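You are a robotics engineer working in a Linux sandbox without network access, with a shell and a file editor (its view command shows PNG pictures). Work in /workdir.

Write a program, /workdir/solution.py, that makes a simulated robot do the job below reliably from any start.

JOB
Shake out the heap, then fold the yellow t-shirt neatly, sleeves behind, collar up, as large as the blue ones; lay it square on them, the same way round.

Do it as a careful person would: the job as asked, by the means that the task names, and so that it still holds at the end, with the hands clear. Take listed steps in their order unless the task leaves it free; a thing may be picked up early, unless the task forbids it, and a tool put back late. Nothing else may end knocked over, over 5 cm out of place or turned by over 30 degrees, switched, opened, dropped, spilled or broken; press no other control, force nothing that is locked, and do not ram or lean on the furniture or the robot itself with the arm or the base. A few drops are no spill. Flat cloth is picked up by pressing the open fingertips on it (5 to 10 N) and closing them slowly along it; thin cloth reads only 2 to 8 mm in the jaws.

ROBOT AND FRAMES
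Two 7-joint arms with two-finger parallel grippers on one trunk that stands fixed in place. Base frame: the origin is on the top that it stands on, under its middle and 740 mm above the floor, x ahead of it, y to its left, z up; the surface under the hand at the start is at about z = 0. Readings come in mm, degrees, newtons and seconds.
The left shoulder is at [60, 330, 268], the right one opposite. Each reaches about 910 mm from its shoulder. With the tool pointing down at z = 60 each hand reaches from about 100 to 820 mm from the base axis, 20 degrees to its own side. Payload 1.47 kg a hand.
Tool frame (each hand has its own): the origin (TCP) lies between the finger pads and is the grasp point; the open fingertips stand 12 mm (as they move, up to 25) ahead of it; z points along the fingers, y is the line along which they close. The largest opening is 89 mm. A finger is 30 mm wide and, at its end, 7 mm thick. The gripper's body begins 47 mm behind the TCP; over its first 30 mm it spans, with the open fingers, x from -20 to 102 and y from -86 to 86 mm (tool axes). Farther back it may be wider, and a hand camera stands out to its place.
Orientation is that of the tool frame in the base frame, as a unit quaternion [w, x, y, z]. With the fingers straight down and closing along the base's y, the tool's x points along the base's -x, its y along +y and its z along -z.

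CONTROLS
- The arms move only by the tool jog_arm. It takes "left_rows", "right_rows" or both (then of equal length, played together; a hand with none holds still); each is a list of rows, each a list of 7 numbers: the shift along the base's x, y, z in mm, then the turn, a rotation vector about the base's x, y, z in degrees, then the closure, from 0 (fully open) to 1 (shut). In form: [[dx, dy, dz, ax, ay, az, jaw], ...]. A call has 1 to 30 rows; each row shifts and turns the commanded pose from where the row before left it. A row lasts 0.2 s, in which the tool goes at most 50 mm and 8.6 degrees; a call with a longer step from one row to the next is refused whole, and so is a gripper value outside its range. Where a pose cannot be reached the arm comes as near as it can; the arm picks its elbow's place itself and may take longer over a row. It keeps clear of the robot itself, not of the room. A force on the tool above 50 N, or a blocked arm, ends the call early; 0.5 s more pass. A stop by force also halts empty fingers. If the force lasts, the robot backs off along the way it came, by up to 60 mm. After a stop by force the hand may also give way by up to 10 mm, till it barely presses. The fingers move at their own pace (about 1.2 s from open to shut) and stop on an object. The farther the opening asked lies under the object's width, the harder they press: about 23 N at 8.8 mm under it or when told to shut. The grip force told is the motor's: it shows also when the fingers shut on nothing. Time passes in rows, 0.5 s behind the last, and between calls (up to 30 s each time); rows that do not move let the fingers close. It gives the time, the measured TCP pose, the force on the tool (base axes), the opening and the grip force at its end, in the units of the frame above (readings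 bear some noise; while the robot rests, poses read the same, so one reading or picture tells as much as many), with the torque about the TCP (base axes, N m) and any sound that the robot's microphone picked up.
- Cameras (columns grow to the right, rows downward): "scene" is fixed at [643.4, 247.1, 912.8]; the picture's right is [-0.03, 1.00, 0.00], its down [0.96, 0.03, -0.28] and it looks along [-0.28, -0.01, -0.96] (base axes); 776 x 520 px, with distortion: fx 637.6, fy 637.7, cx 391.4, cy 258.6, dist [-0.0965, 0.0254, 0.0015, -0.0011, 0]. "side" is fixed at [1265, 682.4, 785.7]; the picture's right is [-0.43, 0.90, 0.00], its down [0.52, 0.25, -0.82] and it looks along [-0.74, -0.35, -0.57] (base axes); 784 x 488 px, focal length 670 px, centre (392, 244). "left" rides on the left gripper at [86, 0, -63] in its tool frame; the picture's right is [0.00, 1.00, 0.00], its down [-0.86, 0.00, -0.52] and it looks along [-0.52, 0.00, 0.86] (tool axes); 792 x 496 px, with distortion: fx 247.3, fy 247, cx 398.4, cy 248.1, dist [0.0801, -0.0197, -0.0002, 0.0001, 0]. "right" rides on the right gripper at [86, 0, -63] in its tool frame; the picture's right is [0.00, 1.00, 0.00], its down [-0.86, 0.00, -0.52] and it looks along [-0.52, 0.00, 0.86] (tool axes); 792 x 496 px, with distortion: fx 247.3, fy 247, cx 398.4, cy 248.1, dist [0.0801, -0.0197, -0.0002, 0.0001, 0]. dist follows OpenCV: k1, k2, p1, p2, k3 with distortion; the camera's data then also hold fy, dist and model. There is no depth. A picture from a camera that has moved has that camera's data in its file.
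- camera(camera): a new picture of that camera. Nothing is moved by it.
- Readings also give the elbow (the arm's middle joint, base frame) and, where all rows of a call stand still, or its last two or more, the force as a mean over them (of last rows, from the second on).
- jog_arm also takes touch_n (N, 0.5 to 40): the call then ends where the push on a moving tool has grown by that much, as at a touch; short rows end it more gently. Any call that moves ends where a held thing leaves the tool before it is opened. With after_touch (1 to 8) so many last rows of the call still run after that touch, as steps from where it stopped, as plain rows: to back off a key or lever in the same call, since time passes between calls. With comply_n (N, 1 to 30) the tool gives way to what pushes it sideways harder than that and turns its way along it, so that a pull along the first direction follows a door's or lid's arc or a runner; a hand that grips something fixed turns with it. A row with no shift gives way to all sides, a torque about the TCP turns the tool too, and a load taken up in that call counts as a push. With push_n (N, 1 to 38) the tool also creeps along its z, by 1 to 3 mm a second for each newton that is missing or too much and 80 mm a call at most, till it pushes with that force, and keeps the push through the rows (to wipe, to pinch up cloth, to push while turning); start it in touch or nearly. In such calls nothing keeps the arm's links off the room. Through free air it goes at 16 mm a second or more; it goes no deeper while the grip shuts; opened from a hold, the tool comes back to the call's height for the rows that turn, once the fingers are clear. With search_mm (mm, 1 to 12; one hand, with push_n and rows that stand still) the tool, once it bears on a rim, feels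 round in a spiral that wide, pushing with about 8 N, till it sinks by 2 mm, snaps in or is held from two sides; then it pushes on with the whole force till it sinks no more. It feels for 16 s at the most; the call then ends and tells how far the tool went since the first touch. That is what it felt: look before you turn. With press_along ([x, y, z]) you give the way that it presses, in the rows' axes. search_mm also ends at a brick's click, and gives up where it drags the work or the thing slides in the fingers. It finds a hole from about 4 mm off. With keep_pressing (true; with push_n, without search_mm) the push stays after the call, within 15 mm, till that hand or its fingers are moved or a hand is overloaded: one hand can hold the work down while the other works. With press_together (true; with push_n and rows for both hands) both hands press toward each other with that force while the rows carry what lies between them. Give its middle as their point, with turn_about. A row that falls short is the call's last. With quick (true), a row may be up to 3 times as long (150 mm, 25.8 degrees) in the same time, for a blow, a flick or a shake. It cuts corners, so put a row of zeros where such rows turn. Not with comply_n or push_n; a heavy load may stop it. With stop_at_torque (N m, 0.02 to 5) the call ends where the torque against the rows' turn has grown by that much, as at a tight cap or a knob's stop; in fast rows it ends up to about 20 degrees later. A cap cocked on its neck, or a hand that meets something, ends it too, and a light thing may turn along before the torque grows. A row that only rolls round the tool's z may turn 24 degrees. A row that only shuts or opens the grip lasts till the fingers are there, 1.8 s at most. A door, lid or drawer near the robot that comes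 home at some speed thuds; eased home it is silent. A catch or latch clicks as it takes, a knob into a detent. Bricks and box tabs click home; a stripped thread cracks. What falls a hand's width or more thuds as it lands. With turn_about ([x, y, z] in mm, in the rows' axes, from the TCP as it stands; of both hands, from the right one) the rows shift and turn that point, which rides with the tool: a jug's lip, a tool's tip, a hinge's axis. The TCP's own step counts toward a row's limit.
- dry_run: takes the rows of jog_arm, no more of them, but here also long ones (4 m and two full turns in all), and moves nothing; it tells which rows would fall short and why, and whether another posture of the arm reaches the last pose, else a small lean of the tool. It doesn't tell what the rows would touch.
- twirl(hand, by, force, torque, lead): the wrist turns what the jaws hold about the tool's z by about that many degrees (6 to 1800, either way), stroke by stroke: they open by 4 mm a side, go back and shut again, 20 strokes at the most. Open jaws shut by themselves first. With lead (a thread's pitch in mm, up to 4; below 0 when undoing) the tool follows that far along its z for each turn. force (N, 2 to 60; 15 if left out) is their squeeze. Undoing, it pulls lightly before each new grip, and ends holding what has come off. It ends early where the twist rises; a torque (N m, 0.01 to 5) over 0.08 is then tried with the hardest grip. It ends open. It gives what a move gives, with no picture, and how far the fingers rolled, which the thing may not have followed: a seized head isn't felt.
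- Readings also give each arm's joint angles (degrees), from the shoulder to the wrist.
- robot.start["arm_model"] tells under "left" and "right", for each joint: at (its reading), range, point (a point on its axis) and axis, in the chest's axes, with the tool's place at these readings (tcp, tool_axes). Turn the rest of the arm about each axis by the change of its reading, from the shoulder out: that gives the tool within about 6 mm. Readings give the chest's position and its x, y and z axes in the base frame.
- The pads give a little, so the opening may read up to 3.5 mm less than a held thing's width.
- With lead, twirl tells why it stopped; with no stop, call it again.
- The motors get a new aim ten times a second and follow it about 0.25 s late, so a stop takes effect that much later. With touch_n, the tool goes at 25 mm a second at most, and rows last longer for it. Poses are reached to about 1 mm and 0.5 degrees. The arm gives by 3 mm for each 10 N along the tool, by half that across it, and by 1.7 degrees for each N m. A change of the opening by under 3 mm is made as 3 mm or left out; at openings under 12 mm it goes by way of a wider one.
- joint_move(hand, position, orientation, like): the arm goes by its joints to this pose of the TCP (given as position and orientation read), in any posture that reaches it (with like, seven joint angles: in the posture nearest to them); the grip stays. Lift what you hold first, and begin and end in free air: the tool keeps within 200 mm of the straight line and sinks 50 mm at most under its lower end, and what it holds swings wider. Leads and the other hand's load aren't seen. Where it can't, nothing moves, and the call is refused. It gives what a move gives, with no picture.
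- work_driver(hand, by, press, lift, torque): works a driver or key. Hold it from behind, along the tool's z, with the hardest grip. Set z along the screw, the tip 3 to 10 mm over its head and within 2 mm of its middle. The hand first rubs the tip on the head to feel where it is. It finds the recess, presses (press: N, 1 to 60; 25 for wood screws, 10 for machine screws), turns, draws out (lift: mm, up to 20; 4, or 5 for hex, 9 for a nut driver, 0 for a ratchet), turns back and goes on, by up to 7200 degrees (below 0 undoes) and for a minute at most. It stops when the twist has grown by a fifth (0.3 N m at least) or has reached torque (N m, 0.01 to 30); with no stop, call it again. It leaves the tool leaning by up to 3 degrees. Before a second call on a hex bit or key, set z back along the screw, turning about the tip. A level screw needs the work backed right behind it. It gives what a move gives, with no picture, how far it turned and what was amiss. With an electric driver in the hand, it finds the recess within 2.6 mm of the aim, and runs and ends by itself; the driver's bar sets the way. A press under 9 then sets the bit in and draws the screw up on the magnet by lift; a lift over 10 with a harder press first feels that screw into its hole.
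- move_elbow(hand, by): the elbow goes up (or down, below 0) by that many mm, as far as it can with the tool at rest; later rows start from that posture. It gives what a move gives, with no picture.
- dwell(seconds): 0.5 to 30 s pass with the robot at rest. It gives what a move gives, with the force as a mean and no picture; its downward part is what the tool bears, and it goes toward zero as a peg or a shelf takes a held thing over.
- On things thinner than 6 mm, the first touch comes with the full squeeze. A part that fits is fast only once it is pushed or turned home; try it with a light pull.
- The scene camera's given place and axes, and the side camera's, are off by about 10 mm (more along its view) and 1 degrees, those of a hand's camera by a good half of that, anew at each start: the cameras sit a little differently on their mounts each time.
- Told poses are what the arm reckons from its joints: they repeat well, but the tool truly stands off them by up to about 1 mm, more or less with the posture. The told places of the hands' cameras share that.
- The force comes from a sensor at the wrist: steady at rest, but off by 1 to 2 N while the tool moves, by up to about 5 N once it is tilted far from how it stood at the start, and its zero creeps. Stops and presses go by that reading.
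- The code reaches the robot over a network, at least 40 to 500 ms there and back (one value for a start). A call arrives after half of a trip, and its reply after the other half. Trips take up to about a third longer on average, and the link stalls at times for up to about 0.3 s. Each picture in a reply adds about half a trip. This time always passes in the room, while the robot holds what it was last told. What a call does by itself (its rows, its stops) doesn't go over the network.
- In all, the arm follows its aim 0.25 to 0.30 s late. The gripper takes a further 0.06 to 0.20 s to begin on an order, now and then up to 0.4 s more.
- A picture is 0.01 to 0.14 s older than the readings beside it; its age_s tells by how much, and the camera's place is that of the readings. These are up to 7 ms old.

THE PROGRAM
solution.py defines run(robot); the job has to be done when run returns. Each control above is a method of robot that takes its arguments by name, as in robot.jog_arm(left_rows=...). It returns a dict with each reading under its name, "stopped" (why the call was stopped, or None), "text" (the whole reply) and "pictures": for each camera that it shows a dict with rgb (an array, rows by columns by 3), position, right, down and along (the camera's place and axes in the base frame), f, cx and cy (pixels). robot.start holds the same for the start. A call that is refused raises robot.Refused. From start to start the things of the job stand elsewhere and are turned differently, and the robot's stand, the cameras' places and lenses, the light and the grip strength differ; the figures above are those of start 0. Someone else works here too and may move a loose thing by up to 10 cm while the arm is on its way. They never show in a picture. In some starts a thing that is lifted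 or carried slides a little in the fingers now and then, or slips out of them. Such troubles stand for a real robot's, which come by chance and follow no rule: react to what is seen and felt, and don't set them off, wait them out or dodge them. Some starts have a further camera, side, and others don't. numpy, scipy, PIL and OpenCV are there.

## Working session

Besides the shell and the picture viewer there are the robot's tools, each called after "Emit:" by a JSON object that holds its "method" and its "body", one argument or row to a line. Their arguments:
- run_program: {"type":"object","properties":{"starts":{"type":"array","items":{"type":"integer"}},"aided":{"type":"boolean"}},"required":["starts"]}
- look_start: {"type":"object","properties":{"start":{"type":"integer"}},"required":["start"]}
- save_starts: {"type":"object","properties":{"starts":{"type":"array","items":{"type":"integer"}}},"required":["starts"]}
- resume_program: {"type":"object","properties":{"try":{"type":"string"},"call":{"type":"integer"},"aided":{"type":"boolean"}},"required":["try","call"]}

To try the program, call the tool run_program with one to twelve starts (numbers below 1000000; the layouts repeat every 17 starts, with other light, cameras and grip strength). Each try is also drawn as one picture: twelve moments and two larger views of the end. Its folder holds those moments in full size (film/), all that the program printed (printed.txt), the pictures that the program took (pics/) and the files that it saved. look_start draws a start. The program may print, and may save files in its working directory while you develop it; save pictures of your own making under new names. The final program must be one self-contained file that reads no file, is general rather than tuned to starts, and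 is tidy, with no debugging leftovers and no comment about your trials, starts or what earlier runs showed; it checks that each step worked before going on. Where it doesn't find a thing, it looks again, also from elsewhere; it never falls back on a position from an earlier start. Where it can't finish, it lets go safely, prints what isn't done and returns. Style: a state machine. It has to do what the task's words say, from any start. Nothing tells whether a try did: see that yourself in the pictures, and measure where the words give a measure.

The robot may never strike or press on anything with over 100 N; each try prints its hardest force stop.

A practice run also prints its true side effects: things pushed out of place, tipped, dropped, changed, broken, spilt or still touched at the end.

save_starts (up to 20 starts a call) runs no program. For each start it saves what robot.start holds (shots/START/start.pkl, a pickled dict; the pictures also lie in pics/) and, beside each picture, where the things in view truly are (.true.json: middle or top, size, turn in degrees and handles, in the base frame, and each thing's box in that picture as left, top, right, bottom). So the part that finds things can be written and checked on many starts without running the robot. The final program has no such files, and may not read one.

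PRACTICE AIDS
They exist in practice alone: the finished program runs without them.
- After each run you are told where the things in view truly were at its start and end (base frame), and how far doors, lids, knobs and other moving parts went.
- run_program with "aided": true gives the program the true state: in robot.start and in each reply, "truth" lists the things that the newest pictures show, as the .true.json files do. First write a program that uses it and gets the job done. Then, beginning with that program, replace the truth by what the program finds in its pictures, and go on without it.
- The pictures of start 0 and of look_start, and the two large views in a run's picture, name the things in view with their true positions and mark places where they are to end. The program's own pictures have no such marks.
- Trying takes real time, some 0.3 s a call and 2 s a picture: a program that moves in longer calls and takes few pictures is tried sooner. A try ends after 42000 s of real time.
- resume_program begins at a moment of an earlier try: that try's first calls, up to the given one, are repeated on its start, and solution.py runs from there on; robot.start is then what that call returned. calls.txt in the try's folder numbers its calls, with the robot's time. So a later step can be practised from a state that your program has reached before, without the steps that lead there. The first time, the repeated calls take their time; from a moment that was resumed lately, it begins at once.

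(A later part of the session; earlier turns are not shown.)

```bash
cd /workdir; cat dev/draw.py dev/acts.py dev/gen.py dev/foldtest.py
```

```text
"""pictures of the local cloth as they come out on a chart"""
from cloth import *
import scipy.sparse as sp
from scipy import ndimage as ndi
@jit
def raster(P:'V',A:'V',B:'V',tri:'I',nt:'i',zb:'F',oa:'V',ob:'V',cnt:'V',size:'i'):
    top=float(size-1)
    for t in range(nt):
        e=t*4
        a=tri[e]
        b=tri[e+1]
        c=tri[e+2]
        pa=P[a]
        e1=P[b]-pa
        e2=P[c]-pa
        det=X(e1)*Y(e2)-Y(e1)*X(e2)
        if abs(det)<1e-6:
            continue
        lo=floor(max(min(min(pa,P[b]),P[c]),-1.))+1.
        hi=floor(min(max(max(pa,P[b]),P[c]),top))+1.
        flag=EW*(float(tri[e+3])*2.)
        if det>0.:
            flag+=EW
        det=1./det
        for j in range(int(Y(lo)),int(Y(hi))):
            dy=float(j)-Y(pa)
            for i in range(int(X(lo)),int(X(hi))):
                dx=float(i)-X(pa)
                u=(dx*Y(e2)-dy*X(e2))*det
                v=(dy*X(e1)-dx*Y(e1))*det
                s=1.-u-v
                if min(min(u,v),s)>=0.:
                    k=j*size+i
                    q=A[a]*s+A[b]*u+A[c]*v
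                    cnt[k]+=q+EZ*dot(q,q)+EW
                    z=Z(pa+e1*u+e2*v)
                    if z>zb[k]:
                        zb[k]=z
                        oa[k]=q+flag
                        ob[k]=B[a]*s+B[b]*u+B[c]*v
def subdivide(c):
    """Loop subdivision as a sparse matrix, rims and seams as creases; panels get their own vertices"""
    if hasattr(c,'sub'): return c.sub
    n=c.n; T=c.tri; rows=[]; mid={}; nb=[[] for _ in range(n)]; cr=[[] for _ in range(n)]
    for (a,b),o in c.E.items():
        crease=len(o)==1 or T[o[0][1],3]!=T[o[1][1],3]; k=mid[a,b]=mid[b,a]=n+len(mid)//2; nb[a].append(b); nb[b].append(a)
        if crease: rows+=[(k,a,.5),(k,b,.5)]; cr[a].append(b); cr[b].append(a)
        else: rows+=[(k,a,.42),(k,b,.42),(k,o[0][0],.08),(k,o[1][0],.08)]
    for i in range(n):
        if len(cr[i])>2: rows.append((i,i,1))
        else: o=cr[i] or nb[i]; w=.17 if cr[i] else .25; rows+=[(i,i,1-w)]+[(i,j,w/len(o)) for j in o]
    r=np.array(rows); S=sp.csr_matrix((r[:,2],(r[:,0].astype(int),r[:,1].astype(int))))
    t=np.array([q for a,b,d,f in T for q in((a,mid[a,b],mid[a,d],f),(b,mid[b,d],mid[a,b],f),(d,mid[a,d],mid[b,d],f),(mid[a,b],mid[b,d],mid[a,d],f))])
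    key,inv=np.unique(t[:,:3]*2+t[:,3:],return_inverse=True); t[:,:3]=inv.reshape(-1,3); S=S[key//2].astype('f4')
    A=np.zeros((S.shape[0],4),'f4'); A[:,:2]=S@c.uv; c.sub=S,np.ascontiguousarray(t,'i4'),A; return c.sub
def textures():
    """maps over (x+280, y+10) for back and front: stitching, ribs, hem band, seam"""
    out=[]
    for front in(0,1):
        def dist(*lines):
            im=np.ones((1000,1120),'u1')
            for l in lines:
                for s in(1,-1): cv2.polylines(im,[((np.array(l)*[s,1]+[280,10])*2).round().astype('i4')],False,0,1)
            return cv2.distanceTransform(im,cv2.DIST_L2,5)[::2,::2]/2
        t=np.linspace(0,1,20)[:,None]; arm=dist((1-t)**2*SHO+2*t*(1-t)*np.array([122,345])+t*t*PIT)
        hem=dist([(0,0),HEM],[CUFF,TIP]); neck=dist(neckline(front)); seam=dist([HEM,PIT,CUFF],[TIP,SHO,HPS]); g=lambda d,w:np.exp(-(d/w)**2/2)
        yy,xx=np.mgrid[-10:490,-280:280]; ribs=np.sin(np.arctan2(xx,(505 if front else 600)-yy)*(68 if front else 125))*(neck<15)
        out.append(np.stack([g(hem-13.5,1.3),g(arm,1.1)+.8*g(arm-5.5,1.),g(neck-15,1.3)+.7*g(neck-21,1.)+.45*(ribs+.3*(neck<15)),g(seam,1.3)+.6*g(seam-5.5,1.),hem<13.5,np.minimum(np.minimum(hem,neck),9)/9],-1).astype('f4'))
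    return np.concatenate(out)
TEX=textures(); TEXA,TEXB=np.ascontiguousarray(TEX[...,:4]),np.ascontiguousarray(TEX[...,4:])
def geometry(c,x,origin,step,size,eye=None,plane=0.):
    """origin: place of pixel (0,0); columns along x, rows along y. Gives height, (u,v,.,2*front+outside), normal, layers"""
    S,t,A=subdivide(c); P=np.zeros((S.shape[0],4),'f4'); P[:,:3]=S@x[:,:3].astype('f4'); N=np.zeros_like(P); normals(P,t,len(t),N,len(P))
    if eye is not None: P[:,:2]=eye[:2]+(P[:,:2]-eye[:2])*((eye[2]-plane)/np.maximum(eye[2]-P[:,2:3],20))
    P[:,:2]=(P[:,:2]-origin[:2])/step+1e-3
    z=np.full((size,size),-1,'f4'); a,b,cnt=np.zeros((3,size,size,4),'f4'); raster(P,A,N,t,len(t),z,a,b,cnt,size)
    return z,a,b,cnt
def blobs(rng,size,k): return cv2.resize(rng.normal(size=(k,k)).astype('f4'),(size,size),interpolation=cv2.INTER_CUBIC)
def shade(z,a,b,step,rng):
    """linear brightness of the cloth (about 1 on flat cloth) and of the table"""
    U=rng.uniform; size=len(z); mask=z>0; z=np.maximum(z,0); flag=a[...,3]; front=flag>1.5; outer=flag-2*front>.5
    m=np.stack([a[...,0]+280,a[...,1]+10+500*front],-1).astype('f4'); t=cv2.remap(TEXA,m,None,cv2.INTER_LINEAR); t2=cv2.remap(TEXB,m,None,cv2.INTER_LINEAR)
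    k=U(.22,.55); alb=1-np.minimum(t@(k*U(.7,1.3,4)*[.9,1,1,.8]).astype('f4'),.7); alb*=1-(~outer)*(U(0,.15)+U(.15,.45)*t2[...,0])
    n=b[...,:3]*np.where(outer,1,-1).astype('f4')[...,None]; n[...,0]+=blobs(rng,size,40)*U(0,.05); n[...,1]+=blobs(rng,size,40)*U(0,.05); n/=np.sqrt((n*n).sum(-1,keepdims=True))+1e-6; n[~mask]=(0,0,1)
    ao=np.zeros_like(z); zz=z+mask*U(0,3)
    for sig,w in((2.2,.25),(5,.3),(12,.3),(28,.2)): ao+=w*U(.5,1.6)*np.clip((cv2.GaussianBlur(zz,(0,0),max(sig/step,.5))-zz)/sig,0,1.2)
    ao=np.exp(-ao*U(1.5,4.5)); lum=(.45+.55*np.abs(n[...,2]))*ao*U(.3,.8); tot=0.
    for _ in range(rng.integers(1,4)):
        an,el,w=U(0,6.3),U(.7,1.5),U(.1,.5); L=np.array([np.cos(an)*np.cos(el),np.sin(an)*np.cos(el),np.sin(el)],'f4'); sh=np.zeros_like(z)
        for d in(3,7,13,22):
            sh=np.maximum(sh,cv2.warpAffine(z,np.array([[1,0,-d*np.cos(an)/step],[0,1,-d*np.sin(an)/step]]),(size,size))-z-d*np.tan(el)-U(0,2))
        sh=cv2.GaussianBlur(np.clip(sh/3,0,1),(0,0),U(1.5,4)/step); lit=1-np.clip((blobs(rng,size,rng.integers(4,10))-U(.2,1.8))*U(1,5),0,1)
        lum=lum+w*np.maximum(n@L,0)*(1-sh)*lit*(.5+.5*ao)
    lum=lum/np.median(lum[mask]) if mask.any() else lum
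    return (lum*np.where(mask,alb,1)).astype('f4')
def picture(c,x,origin,step,size,rng,eye=None):
    z,a,b,cnt=geometry(c,x,origin,step,size,eye); lum=shade(z,a,b,step,rng)**(1/2.2)
    return np.clip(lum[...,None]*np.where((z>0)[...,None],[150,122,32],[118,111,92]),0,255).astype('u1')
def top(c,x=None,half=330,step=2.,marks=True,centre=None,seed=0):
    """as chart_picture shows it: x up, y left; BGR"""
    x=c.x if x is None else x; o=((x[:,:2].min(0)+x[:,:2].max(0))/2 if centre is None else np.array(centre)[:2])-half; size=int(2*half/step)
    im=np.ascontiguousarray(picture(c,x,o,step,size,np.random.default_rng(seed))[...,::-1].transpose(1,0,2)[::-1,::-1])
    for k,i in c.marks.items() if marks else():
        q=(x[i,:2]-o)/step; p=(int(size-1-q[1]),int(size-1-q[0])); cv2.circle(im,p,2,(255,0,0),-1); cv2.putText(im,k,(p[0]+3,p[1]-3),0,.35,(255,255,255),1)
    return im
def sideview(c,az=0,x=None,half=330,step=2.):
    x=(c.x if x is None else x)[:,:3]; a=np.radians(az); m=(x.min(0)+x.max(0))/2; d=x-m
    return top(c,np.c_[d[:,2],d[:,1]*np.cos(a)-d[:,0]*np.sin(a),-(d[:,0]*np.cos(a)+d[:,1]*np.sin(a))+300].astype('f4'),half,step)
def sheet(ims,cols,out='/tmp/m.jpg'):
    ims=list(ims)
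    while len(ims)%cols: ims.append(ims[0]*0)
    cv2.imwrite(out,np.vstack([np.hstack(ims[i:i+cols]) for i in range(0,len(ims),cols)]),[cv2.IMWRITE_JPEG_QUALITY,90])

TARGETS={'H':((152,20),30),'S':((232,330),38),'A':((136,408),32),'N':((30,450),45)}
def heat(sums,step):
    """how good a grip each pixel is for each target, for both sides: (4,2,size,size)"""
    b=cv2.GaussianBlur(sums,(0,0),7/step); n=np.maximum(b[...,3],1e-3); m=b/n[...,None]; cover=np.clip((cv2.GaussianBlur((sums[...,3]>0).astype('f4'),(0,0),7/step)-.45)*2.5,0,1)
    return np.array([[np.exp(-np.maximum(m[...,2]-2*(m[...,0]*u*sg+m[...,1]*v)+u*u+v*v-150,0)/(2*w*w))*cover for sg in(1,-1)] for (u,v),w in TARGETS.values()])
"""picks on the local cloth without arms"""
from draw import *
import time
UPv=np.array([0,0,1.]); un=lambda v:v/max(nrm(v),1e-9)
hd=lambda a:np.array([np.cos(np.radians(a)),np.sin(np.radians(a)),0]); brg=lambda v:np.degrees(np.arctan2(v[1],v[0]))
def down(closing): y=hd(closing); return np.stack([np.cross(y,-UPv),y,-UPv],1)
def tension(c,name):
    """pull of the cloth on a hand, in cloth weights"""
    m=np.zeros(c.n,bool); m[c.pins[name][0]]=1; a,b=c.ei.T; e=np.flatnonzero(m[a]!=m[b]); d=(c.x[b[e],:3]-c.x[a[e],:3])*np.where(m[a[e]],1,-1)[:,None]
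    return (d*np.maximum(1-c.rest[e]/nrm(d),0)[:,None]).sum(0)/c.dt**2/9810/c.n
class Hands:
    DT=.048
    def __init__(s,c,points,closings,opening=42.,depth=60):
        s.c=c; s.p=np.array([[p[0],p[1],6.] for p in points]); s.a=np.array(closings,float); s.sq=0.
        for k in range(len(s.p)):
            z=c.layers(s.p[k])[0]; s.p[k,2]=max(z[0]*.45 if len(z) else 0,3)
        s.got=[c.grab(k,s.p[k],down(s.a[k]),opening,depth) for k in range(len(s.p))]
        s.uv=[c.uv[c.pins[k][0]] if k in c.pins else np.zeros((0,2)) for k in range(len(s.p))]
        s.f=[s.p.copy(),s.p.copy()]; s.to(s.p,T=.3,sq=1.)
    def tick(s):
        s.f[0]+=(s.p-s.f[0])*.38; s.f[1]+=(s.f[0]-s.f[1])*.38
        s.c.advance(s.DT,{k:(s.f[1][k],down(s.a[k]),s.sq) for k in range(len(s.p))})
    def to(s,p,speed=300,T=None,a=None,sq=None):
        p=np.array(p,float)+0*s.p; n=max(int(round((T or nrm(p-s.p).max()/speed)/s.DT)),1); p0,a0,q0=s.p.copy(),s.a.copy(),s.sq
        for i in range(1,n+1):
            t=i/n; s.p=p0+t*(p-p0)
            if a is not None: s.a=a0+t*(a-a0)
            if sq is not None: s.sq=q0+t*(sq-q0)
            s.tick()
        return s
    def by(s,d,speed=300,**k): return s.to(s.p+d,speed,**k)
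    def rest(s,T): return s.to(s.p,T=T)
    def stretch(s,most=560,limit=.55):
        u=un(s.p[0]-s.p[1])
        while nrm(s.p[0]-s.p[1])<most and len(s.c.pins)==2 and tension(s.c,1)@u-tension(s.c,0)@u<2*limit: s.by(np.array([u,-u])*5,T=s.DT)
        s.p=s.f[1]+np.array([-u,u])*5
    def release(s,settle=1.,sq=.4):
        s.rest(.3); s.to(s.p,T=.15,sq=sq)
        for k in range(len(s.p)): s.c.drop(k)
        s.c.settle(settle)
def pick(c,points,closings,rng,sign=1,shake='jerk',top=None,spy=None,speed=350,ahead=None):
    h=Hands(c,points,closings); two=len(points)==2
    if not c.pins: return h
    ahead=np.cross(UPv,un((h.p[0]-h.p[1])*[1,1,0]))*sign if two else hd(closings[0]+180+rng.uniform(-70,70)) if ahead is None else ahead
    top=top or (rng.uniform(470,540) if two else rng.uniform(500,620)); d=hd(rng.uniform(0,360))*rng.uniform(0,300)
    mid=h.p.mean(0); narrow=(mid-h.p)*.12
    h.by(25*UPv,130).by(.1*d+top*.25*UPv+narrow,300); a=h.a.copy()
    if two: a=a+((brg(ahead)-a+90)%180-90)*rng.uniform(.3,1)
    h.to((h.p+.9*d)*[1,1,0]+top*UPv,420,a=a)
    if two: h.rest(.3); h.stretch()
    h.span=nrm(h.p[0]-h.p[-1]); h.rest(.2)
    for _ in range(2 if shake else 0):
        if shake=='jerk': h.by(-140*UPv,700).by(140*UPv,700)
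        elif shake=='swing': h.by(110*ahead,550).by(-110*ahead,550)
    h.rest(.5); h.hang=top-c.x[:,2].min()
    if spy: spy(h,ahead)
    L=min(h.hang+20,top) ; h.to(h.p*[1,1,0]+L*UPv,speed); h.to((h.p+ahead*(L+rng.uniform(0,70)))*[1,1,0]+12*UPv,speed); h.release(); h.ahead=ahead
    return h
def heap(c,rng):
    c.flat(angle=rng.uniform(0,360),face=rng.choice([-1,1])); i=rng.integers(c.n); h=Hands(c,[c.x[i]],[0]); h.by(520*UPv,700).rest(.3)
    for z in np.linspace(450,70,5): h.to(np.r_[c.x[:,:2].mean(0)+rng.normal(size=2)*35,z],400,a=h.a+rng.normal()*30)
    h.release()
def magic(c,names):
    """bring marks out of any state into two hands"""
    R=down(0); p=np.array([c.at(k) for k in names]); h=Hands.__new__(Hands); h.c=c; h.p=p; h.a=np.zeros(len(p)); h.sq=0; h.f=[p.copy(),p.copy()]
    for k,nm in enumerate(names): c.pins[k]=[np.array([c.marks[nm]]),np.zeros((1,3)),np.zeros((1,3)),0]
    c.weights(); return h
def mask_of(c,step=4.,half=400):
    o=(c.x[:,:2].min(0)+c.x[:,:2].max(0))/2-half; z,a,b,cnt=geometry(c,c.x,o,step,int(2*half/step)); return o,z,a,cnt
def area(c): return (mask_of(c)[1]>0).sum()*16.
"""states of the local cloth under a noisy oracle policy"""
from acts import *
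import pickle,os
MESHES=[(18.5+.25*(i%10),i) for i in range(20)]
def make(mi,rng):
    U=rng.uniform
    return Cloth(*MESHES[mi],ell=U(11,16.5),mu=U(.3,.7),mug=U(.3,.6),th=U(2.6,3.3),soft=U(.05,.2),icm=U(.4,.6),damp=U(.3,1.2))
class Seen:
    def __init__(s,c):
        s.o,z,a,sums=mask_of(c); s.mask=z>0; s.area=s.mask.sum()*16.; s.q=heat(sums,4.); j,i=np.nonzero(s.mask); s.pts=np.c_[s.o[0]+4*i,s.o[1]+4*j,0*i]
        s.rim=s.pts[(ndi.distance_transform_edt(s.mask)<1.5)[j,i]]; s.best={}
        for k,nm in enumerate(TARGETS):
            for sg in(0,1): j,i=np.unravel_index(s.q[k,sg].argmax(),s.mask.shape); s.best[nm+str(sg)]=float(s.q[k,sg,j,i]),np.r_[s.o+[4*i,4*j],0]
    def inward(s,p): return un(s.pts[nrm(s.pts-p)<60].mean(0)-p+1e-6)
    def tip(s,d): p=s.rim[(s.rim@d).argmax()]; return p+22*s.inward(p)
PAIRS=[('A0','A1',1),('H0','H1',.9),('S0','S1',.6),('A0','S1',.6),('A1','S0',.6),('H0','S1',.5),('H1','S0',.5),('H0','A1',.5),('H1','A0',.5),('H0','S0',.45),('H1','S1',.45),('H0','A0',.45),('H1','A1',.45)]
def choose(s,rng,last):
    r=rng.random(); B=s.best
    if r<.72:
        opts=[(w*min(B[a][0],B[b][0])*rng.uniform(.7,1.3),(a,b)) for a,b,w in PAIRS if nrm(B[a][1]-B[b][1])>170]
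        opts+=[(.24*B[a][0]*rng.uniform(.7,1.3),(a,)) for a in B if a[0]!='N']
        v,names=max(opts)
        if v>.1: return '-'.join(names),[B[a][1]+np.r_[rng.normal(size=2)*7,0] for a in names]
        if last is not None: return 'trail',[s.tip(-last)]
    m=s.pts.mean(0); d=un(s.rim[(nrm(s.rim-m)*rng.uniform(.7,1.3,len(s.rim))).argmax()]-m)
    if r>.84:
        for _ in range(5):
            p=[s.tip(d),s.tip(hd(brg(d)+rng.uniform(70,290)))]
            if nrm(p[0]-p[1])>170: return 'tips',p
    return 'tip',[s.tip(d)]
def fold(c,rng):
    s=Seen(c); d=hd(rng.uniform(0,360)); p=[s.tip(d)] if rng.random()<.5 else [s.tip(hd(brg(d)+k)) for k in(-35,35)]
    h=Hands(c,p,[brg(s.inward(q)) for q in p]); L=rng.uniform(50,330)
    h.by(-d*L/2+UPv*L*rng.uniform(.25,.5),300); h.to((h.p-d*L/2)*[1,1,0]+20*UPv,300); h.release()
def run(seed,until):
    rng=np.random.default_rng(seed); os.makedirs('/workdir/data',exist_ok=True); f=open(f'/workdir/data/g{seed}.pkl','ab')
    while time.time()<until and not os.path.exists('/workdir/data/stop'):
        mi=int(rng.integers(len(MESHES))); c=make(mi,rng); heap(c,rng); last=None; act=dict(kind='heap'); flats=0
        for k in range(9):
            c.set(c.x[:,:3]-np.r_[c.x[:,:2].mean(0),0]); s=Seen(c)
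            if not np.isfinite(c.x).all() or s.area<15000: break
            pickle.dump(dict(mi=mi,k=k,x=c.x[:,:3].astype('f2'),area=s.area,cross=c.cross,best={a:b[0] for a,b in s.best.items()},par=(c.ell,c.mu,c.mug,c.th),**act),f); f.flush()
            if s.area>150000:
                flats+=1
                if rng.random()<.3: fold(c,rng); act=dict(kind='fold'); last=None; continue
                if flats>1 or rng.random()<.5: break
            if act['kind']=='fold' and rng.random()<.4: fold(c,rng); continue
            kind,p=choose(s,rng,last); shake=[None,'jerk','swing'][rng.integers(3)]; slip=rng.random()<.06
            def spy(h,a):
                if slip: c.drop(int(rng.integers(len(p))))
            sign=int(rng.choice([-1,1])); h=pick(c,p,[brg(s.inward(q))+rng.normal()*15 for q in p],rng,sign,shake,spy=spy,speed=rng.uniform(280,480))
            last=getattr(h,'ahead',None); act=dict(kind=kind,shake=shake,slip=slip,uv=h.uv,span=getattr(h,'span',0),hang=getattr(h,'hang',0),sign=sign,ahead=last,q=[s.best[a][0] for a in kind.split('-') if a in s.best])
def load(pattern='g*'):
    import glob; out=[]
    for n in sorted(glob.glob(f'/workdir/data/{pattern}.pkl')):
        with open(n,'rb') as f:
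            while True:
                try: out.append(pickle.load(f))
                except Exception: break
    return out
if __name__=='__main__': run(int(sys.argv[1]),time.time()+float(sys.argv[2]))
from acts import *
from scipy.spatial.transform import Rotation as Ro
class Edge(Hands):
    """edge grips: points are the inner fingertips, a the outward bearing; the held strip turns up by tilt"""
    def __init__(s,c,points,outs,tilt=70,depth=40,floor=0):
        s.c=c; s.p=np.array([[p[0],p[1],0.] for p in points]); s.a=np.array(outs,float); s.sq=0.
        for k,(p,a) in enumerate(zip(s.p,s.a)):
            z=c.layers(p)[0]; p[2]=(z[0]+floor)/2 if len(z) else 3; R=down(a); got=set()
            for u in(-11,0,11):
                for v in np.arange(3,depth,9): got|={int(c.tri[j,w.argmax()]) for zz,j,w in zip(*c.layers(p+R[:,0]*u+R[:,1]*v))}
            i=np.array(sorted(got)); L=(c.x[i,:3]-p)@R; c.pins[k]=[i,L,L,0]
        c.weights(); s.f=[s.p.copy(),s.p.copy()]; s.to(s.p+UPv*4,T=.5,sq=tilt)
    def tick(s):
        s.f[0]+=(s.p-s.f[0])*.38; s.f[1]+=(s.f[0]-s.f[1])*.38
        s.c.advance(s.DT,{k:(s.f[1][k],Ro.from_rotvec(np.cross(hd(s.a[k]),UPv)*np.radians(s.sq)).as_matrix()@down(s.a[k]),0) for k in range(len(s.p))})
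    def release(s):
        s.rest(.3)
        for k in range(len(s.p)): s.c.drop(k)
        s.c.settle(1.)
def arc(h,ends,lift=.85,n=8,speed=250,z=12,tilt=130):
    p0=h.p.copy(); ends=np.array([[e[0],e[1],z] for e in ends],float); r=nrm((ends-p0)[:,:2])[:,None]/2; t0=h.sq
    for t in np.arange(1,n+1)/n:
        s=(1-np.cos(np.pi*t))/2; h.to(p0+s*(ends-p0)+UPv*r*lift*min(np.sin(np.pi*t),1.15*2*min(s,1-s)+.25)*(t<1),speed,sq=t0+s*(tilt-t0))
def P(u,v): return np.array([u,v-236,0.])
T=lambda c,**k:top(c,marks=False,half=200,step=1.6,**k)
def sides(c,F=108,ims=None):
    for s in(1,-1):
        h=Edge(c,[P(s*142,20),P(s*215,335)],[90-90*s]*2,depth=30); arc(h,[P(s*(2*F-142),20),P(s*(2*F-215),335)],z=16,lift=.7); h.release()
        if ims is not None: ims.append(top(c,marks=False,half=250,step=2))
def half(c,ims=None):
    h=Edge(c,[P(s*72,425) for s in(1,-1)],[90,90]); arc(h,[P(s*72,42) for s in(1,-1)],z=24,lift=.8); h.release()
    if ims is not None: ims.append(T(c))
def size(c):
    o,z,a,_=mask_of(c,2.); r=cv2.minAreaRect(cv2.findNonZero((z>0).astype('u1'))); return np.round(np.array(r[1])*2).tolist(),round(float((z>0).sum()/r[1][0]/r[1][1]),2),np.percentile(z[z>0],[50,98]).round().tolist()
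def packet(kw,ims=None):
    c=Cloth(15,th=2.4,soft=.1,**kw); c.flat(face=-1); c.settle(); sides(c,108,ims); half(c,ims); x=c.x[:,:3]; x0=x-(x.min(0)+x.max(0))/2*[1,1,0]; c.set(x0); return c,x0
KW=(dict(ell=11,mu=.6),dict(ell=15,mu=.4))
if __name__=='__main__':
  ims=[]
  for kw in KW:
    c,x0=packet(kw,ims); print(size(c)); lo,hi=x0.min(0),x0.max(0)
    for name,p,d,L in(('fold',[0,hi[1]-32],hd(90),210),('fcorner',[hi[0]-30,hi[1]-30],hd(48),280),('ccorner',[hi[0]-38,lo[1]+40],hd(-50),280)):
        for mode in('hang','drag','low','over'):
            c.set(x0); c.boxes([(d*480,np.eye(3),[95,110,29],12)]); h=Edge(c,[p],[brg(d)]); e=h.p[0]*[1,1,0]+d*480
            if mode=='hang':
                h.by(-d*L*.4+UPv*L*.7,250).to(h.p*[1,1,0]+UPv*(L+70),250).to(e-d*(L-20)+UPv*(L+70),250).rest(.6)
                h.by(-UPv*45,150).to(e-d*L*.4+UPv*(41+L*.6),200).to(e+UPv*62,200)
            elif mode=='drag': h.by(UPv*15,100).to(e-d*(L+120)+UPv*25,200).to(e-d*(L+20)+UPv*110,200).to(e-d*120+UPv*100,200).to(e+UPv*62,200)
            elif mode=='low': h.by(UPv*8,100).to(e-d*(L+80)+UPv*20,200).to(e-d*(L+20)+UPv*65,200).to(e+UPv*58,200)
            else: h.by(UPv*15,100).to(e-d*(L+120)+UPv*25,200).to(e-d*(L+20)+UPv*110,200).to(e+d*15+UPv*100,200).to(e-d*5+UPv*55,200)
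            h.release(); c.boxes([]); print(name,mode,size(c)); ims.append(T(c))
  sheet(ims,5)
```

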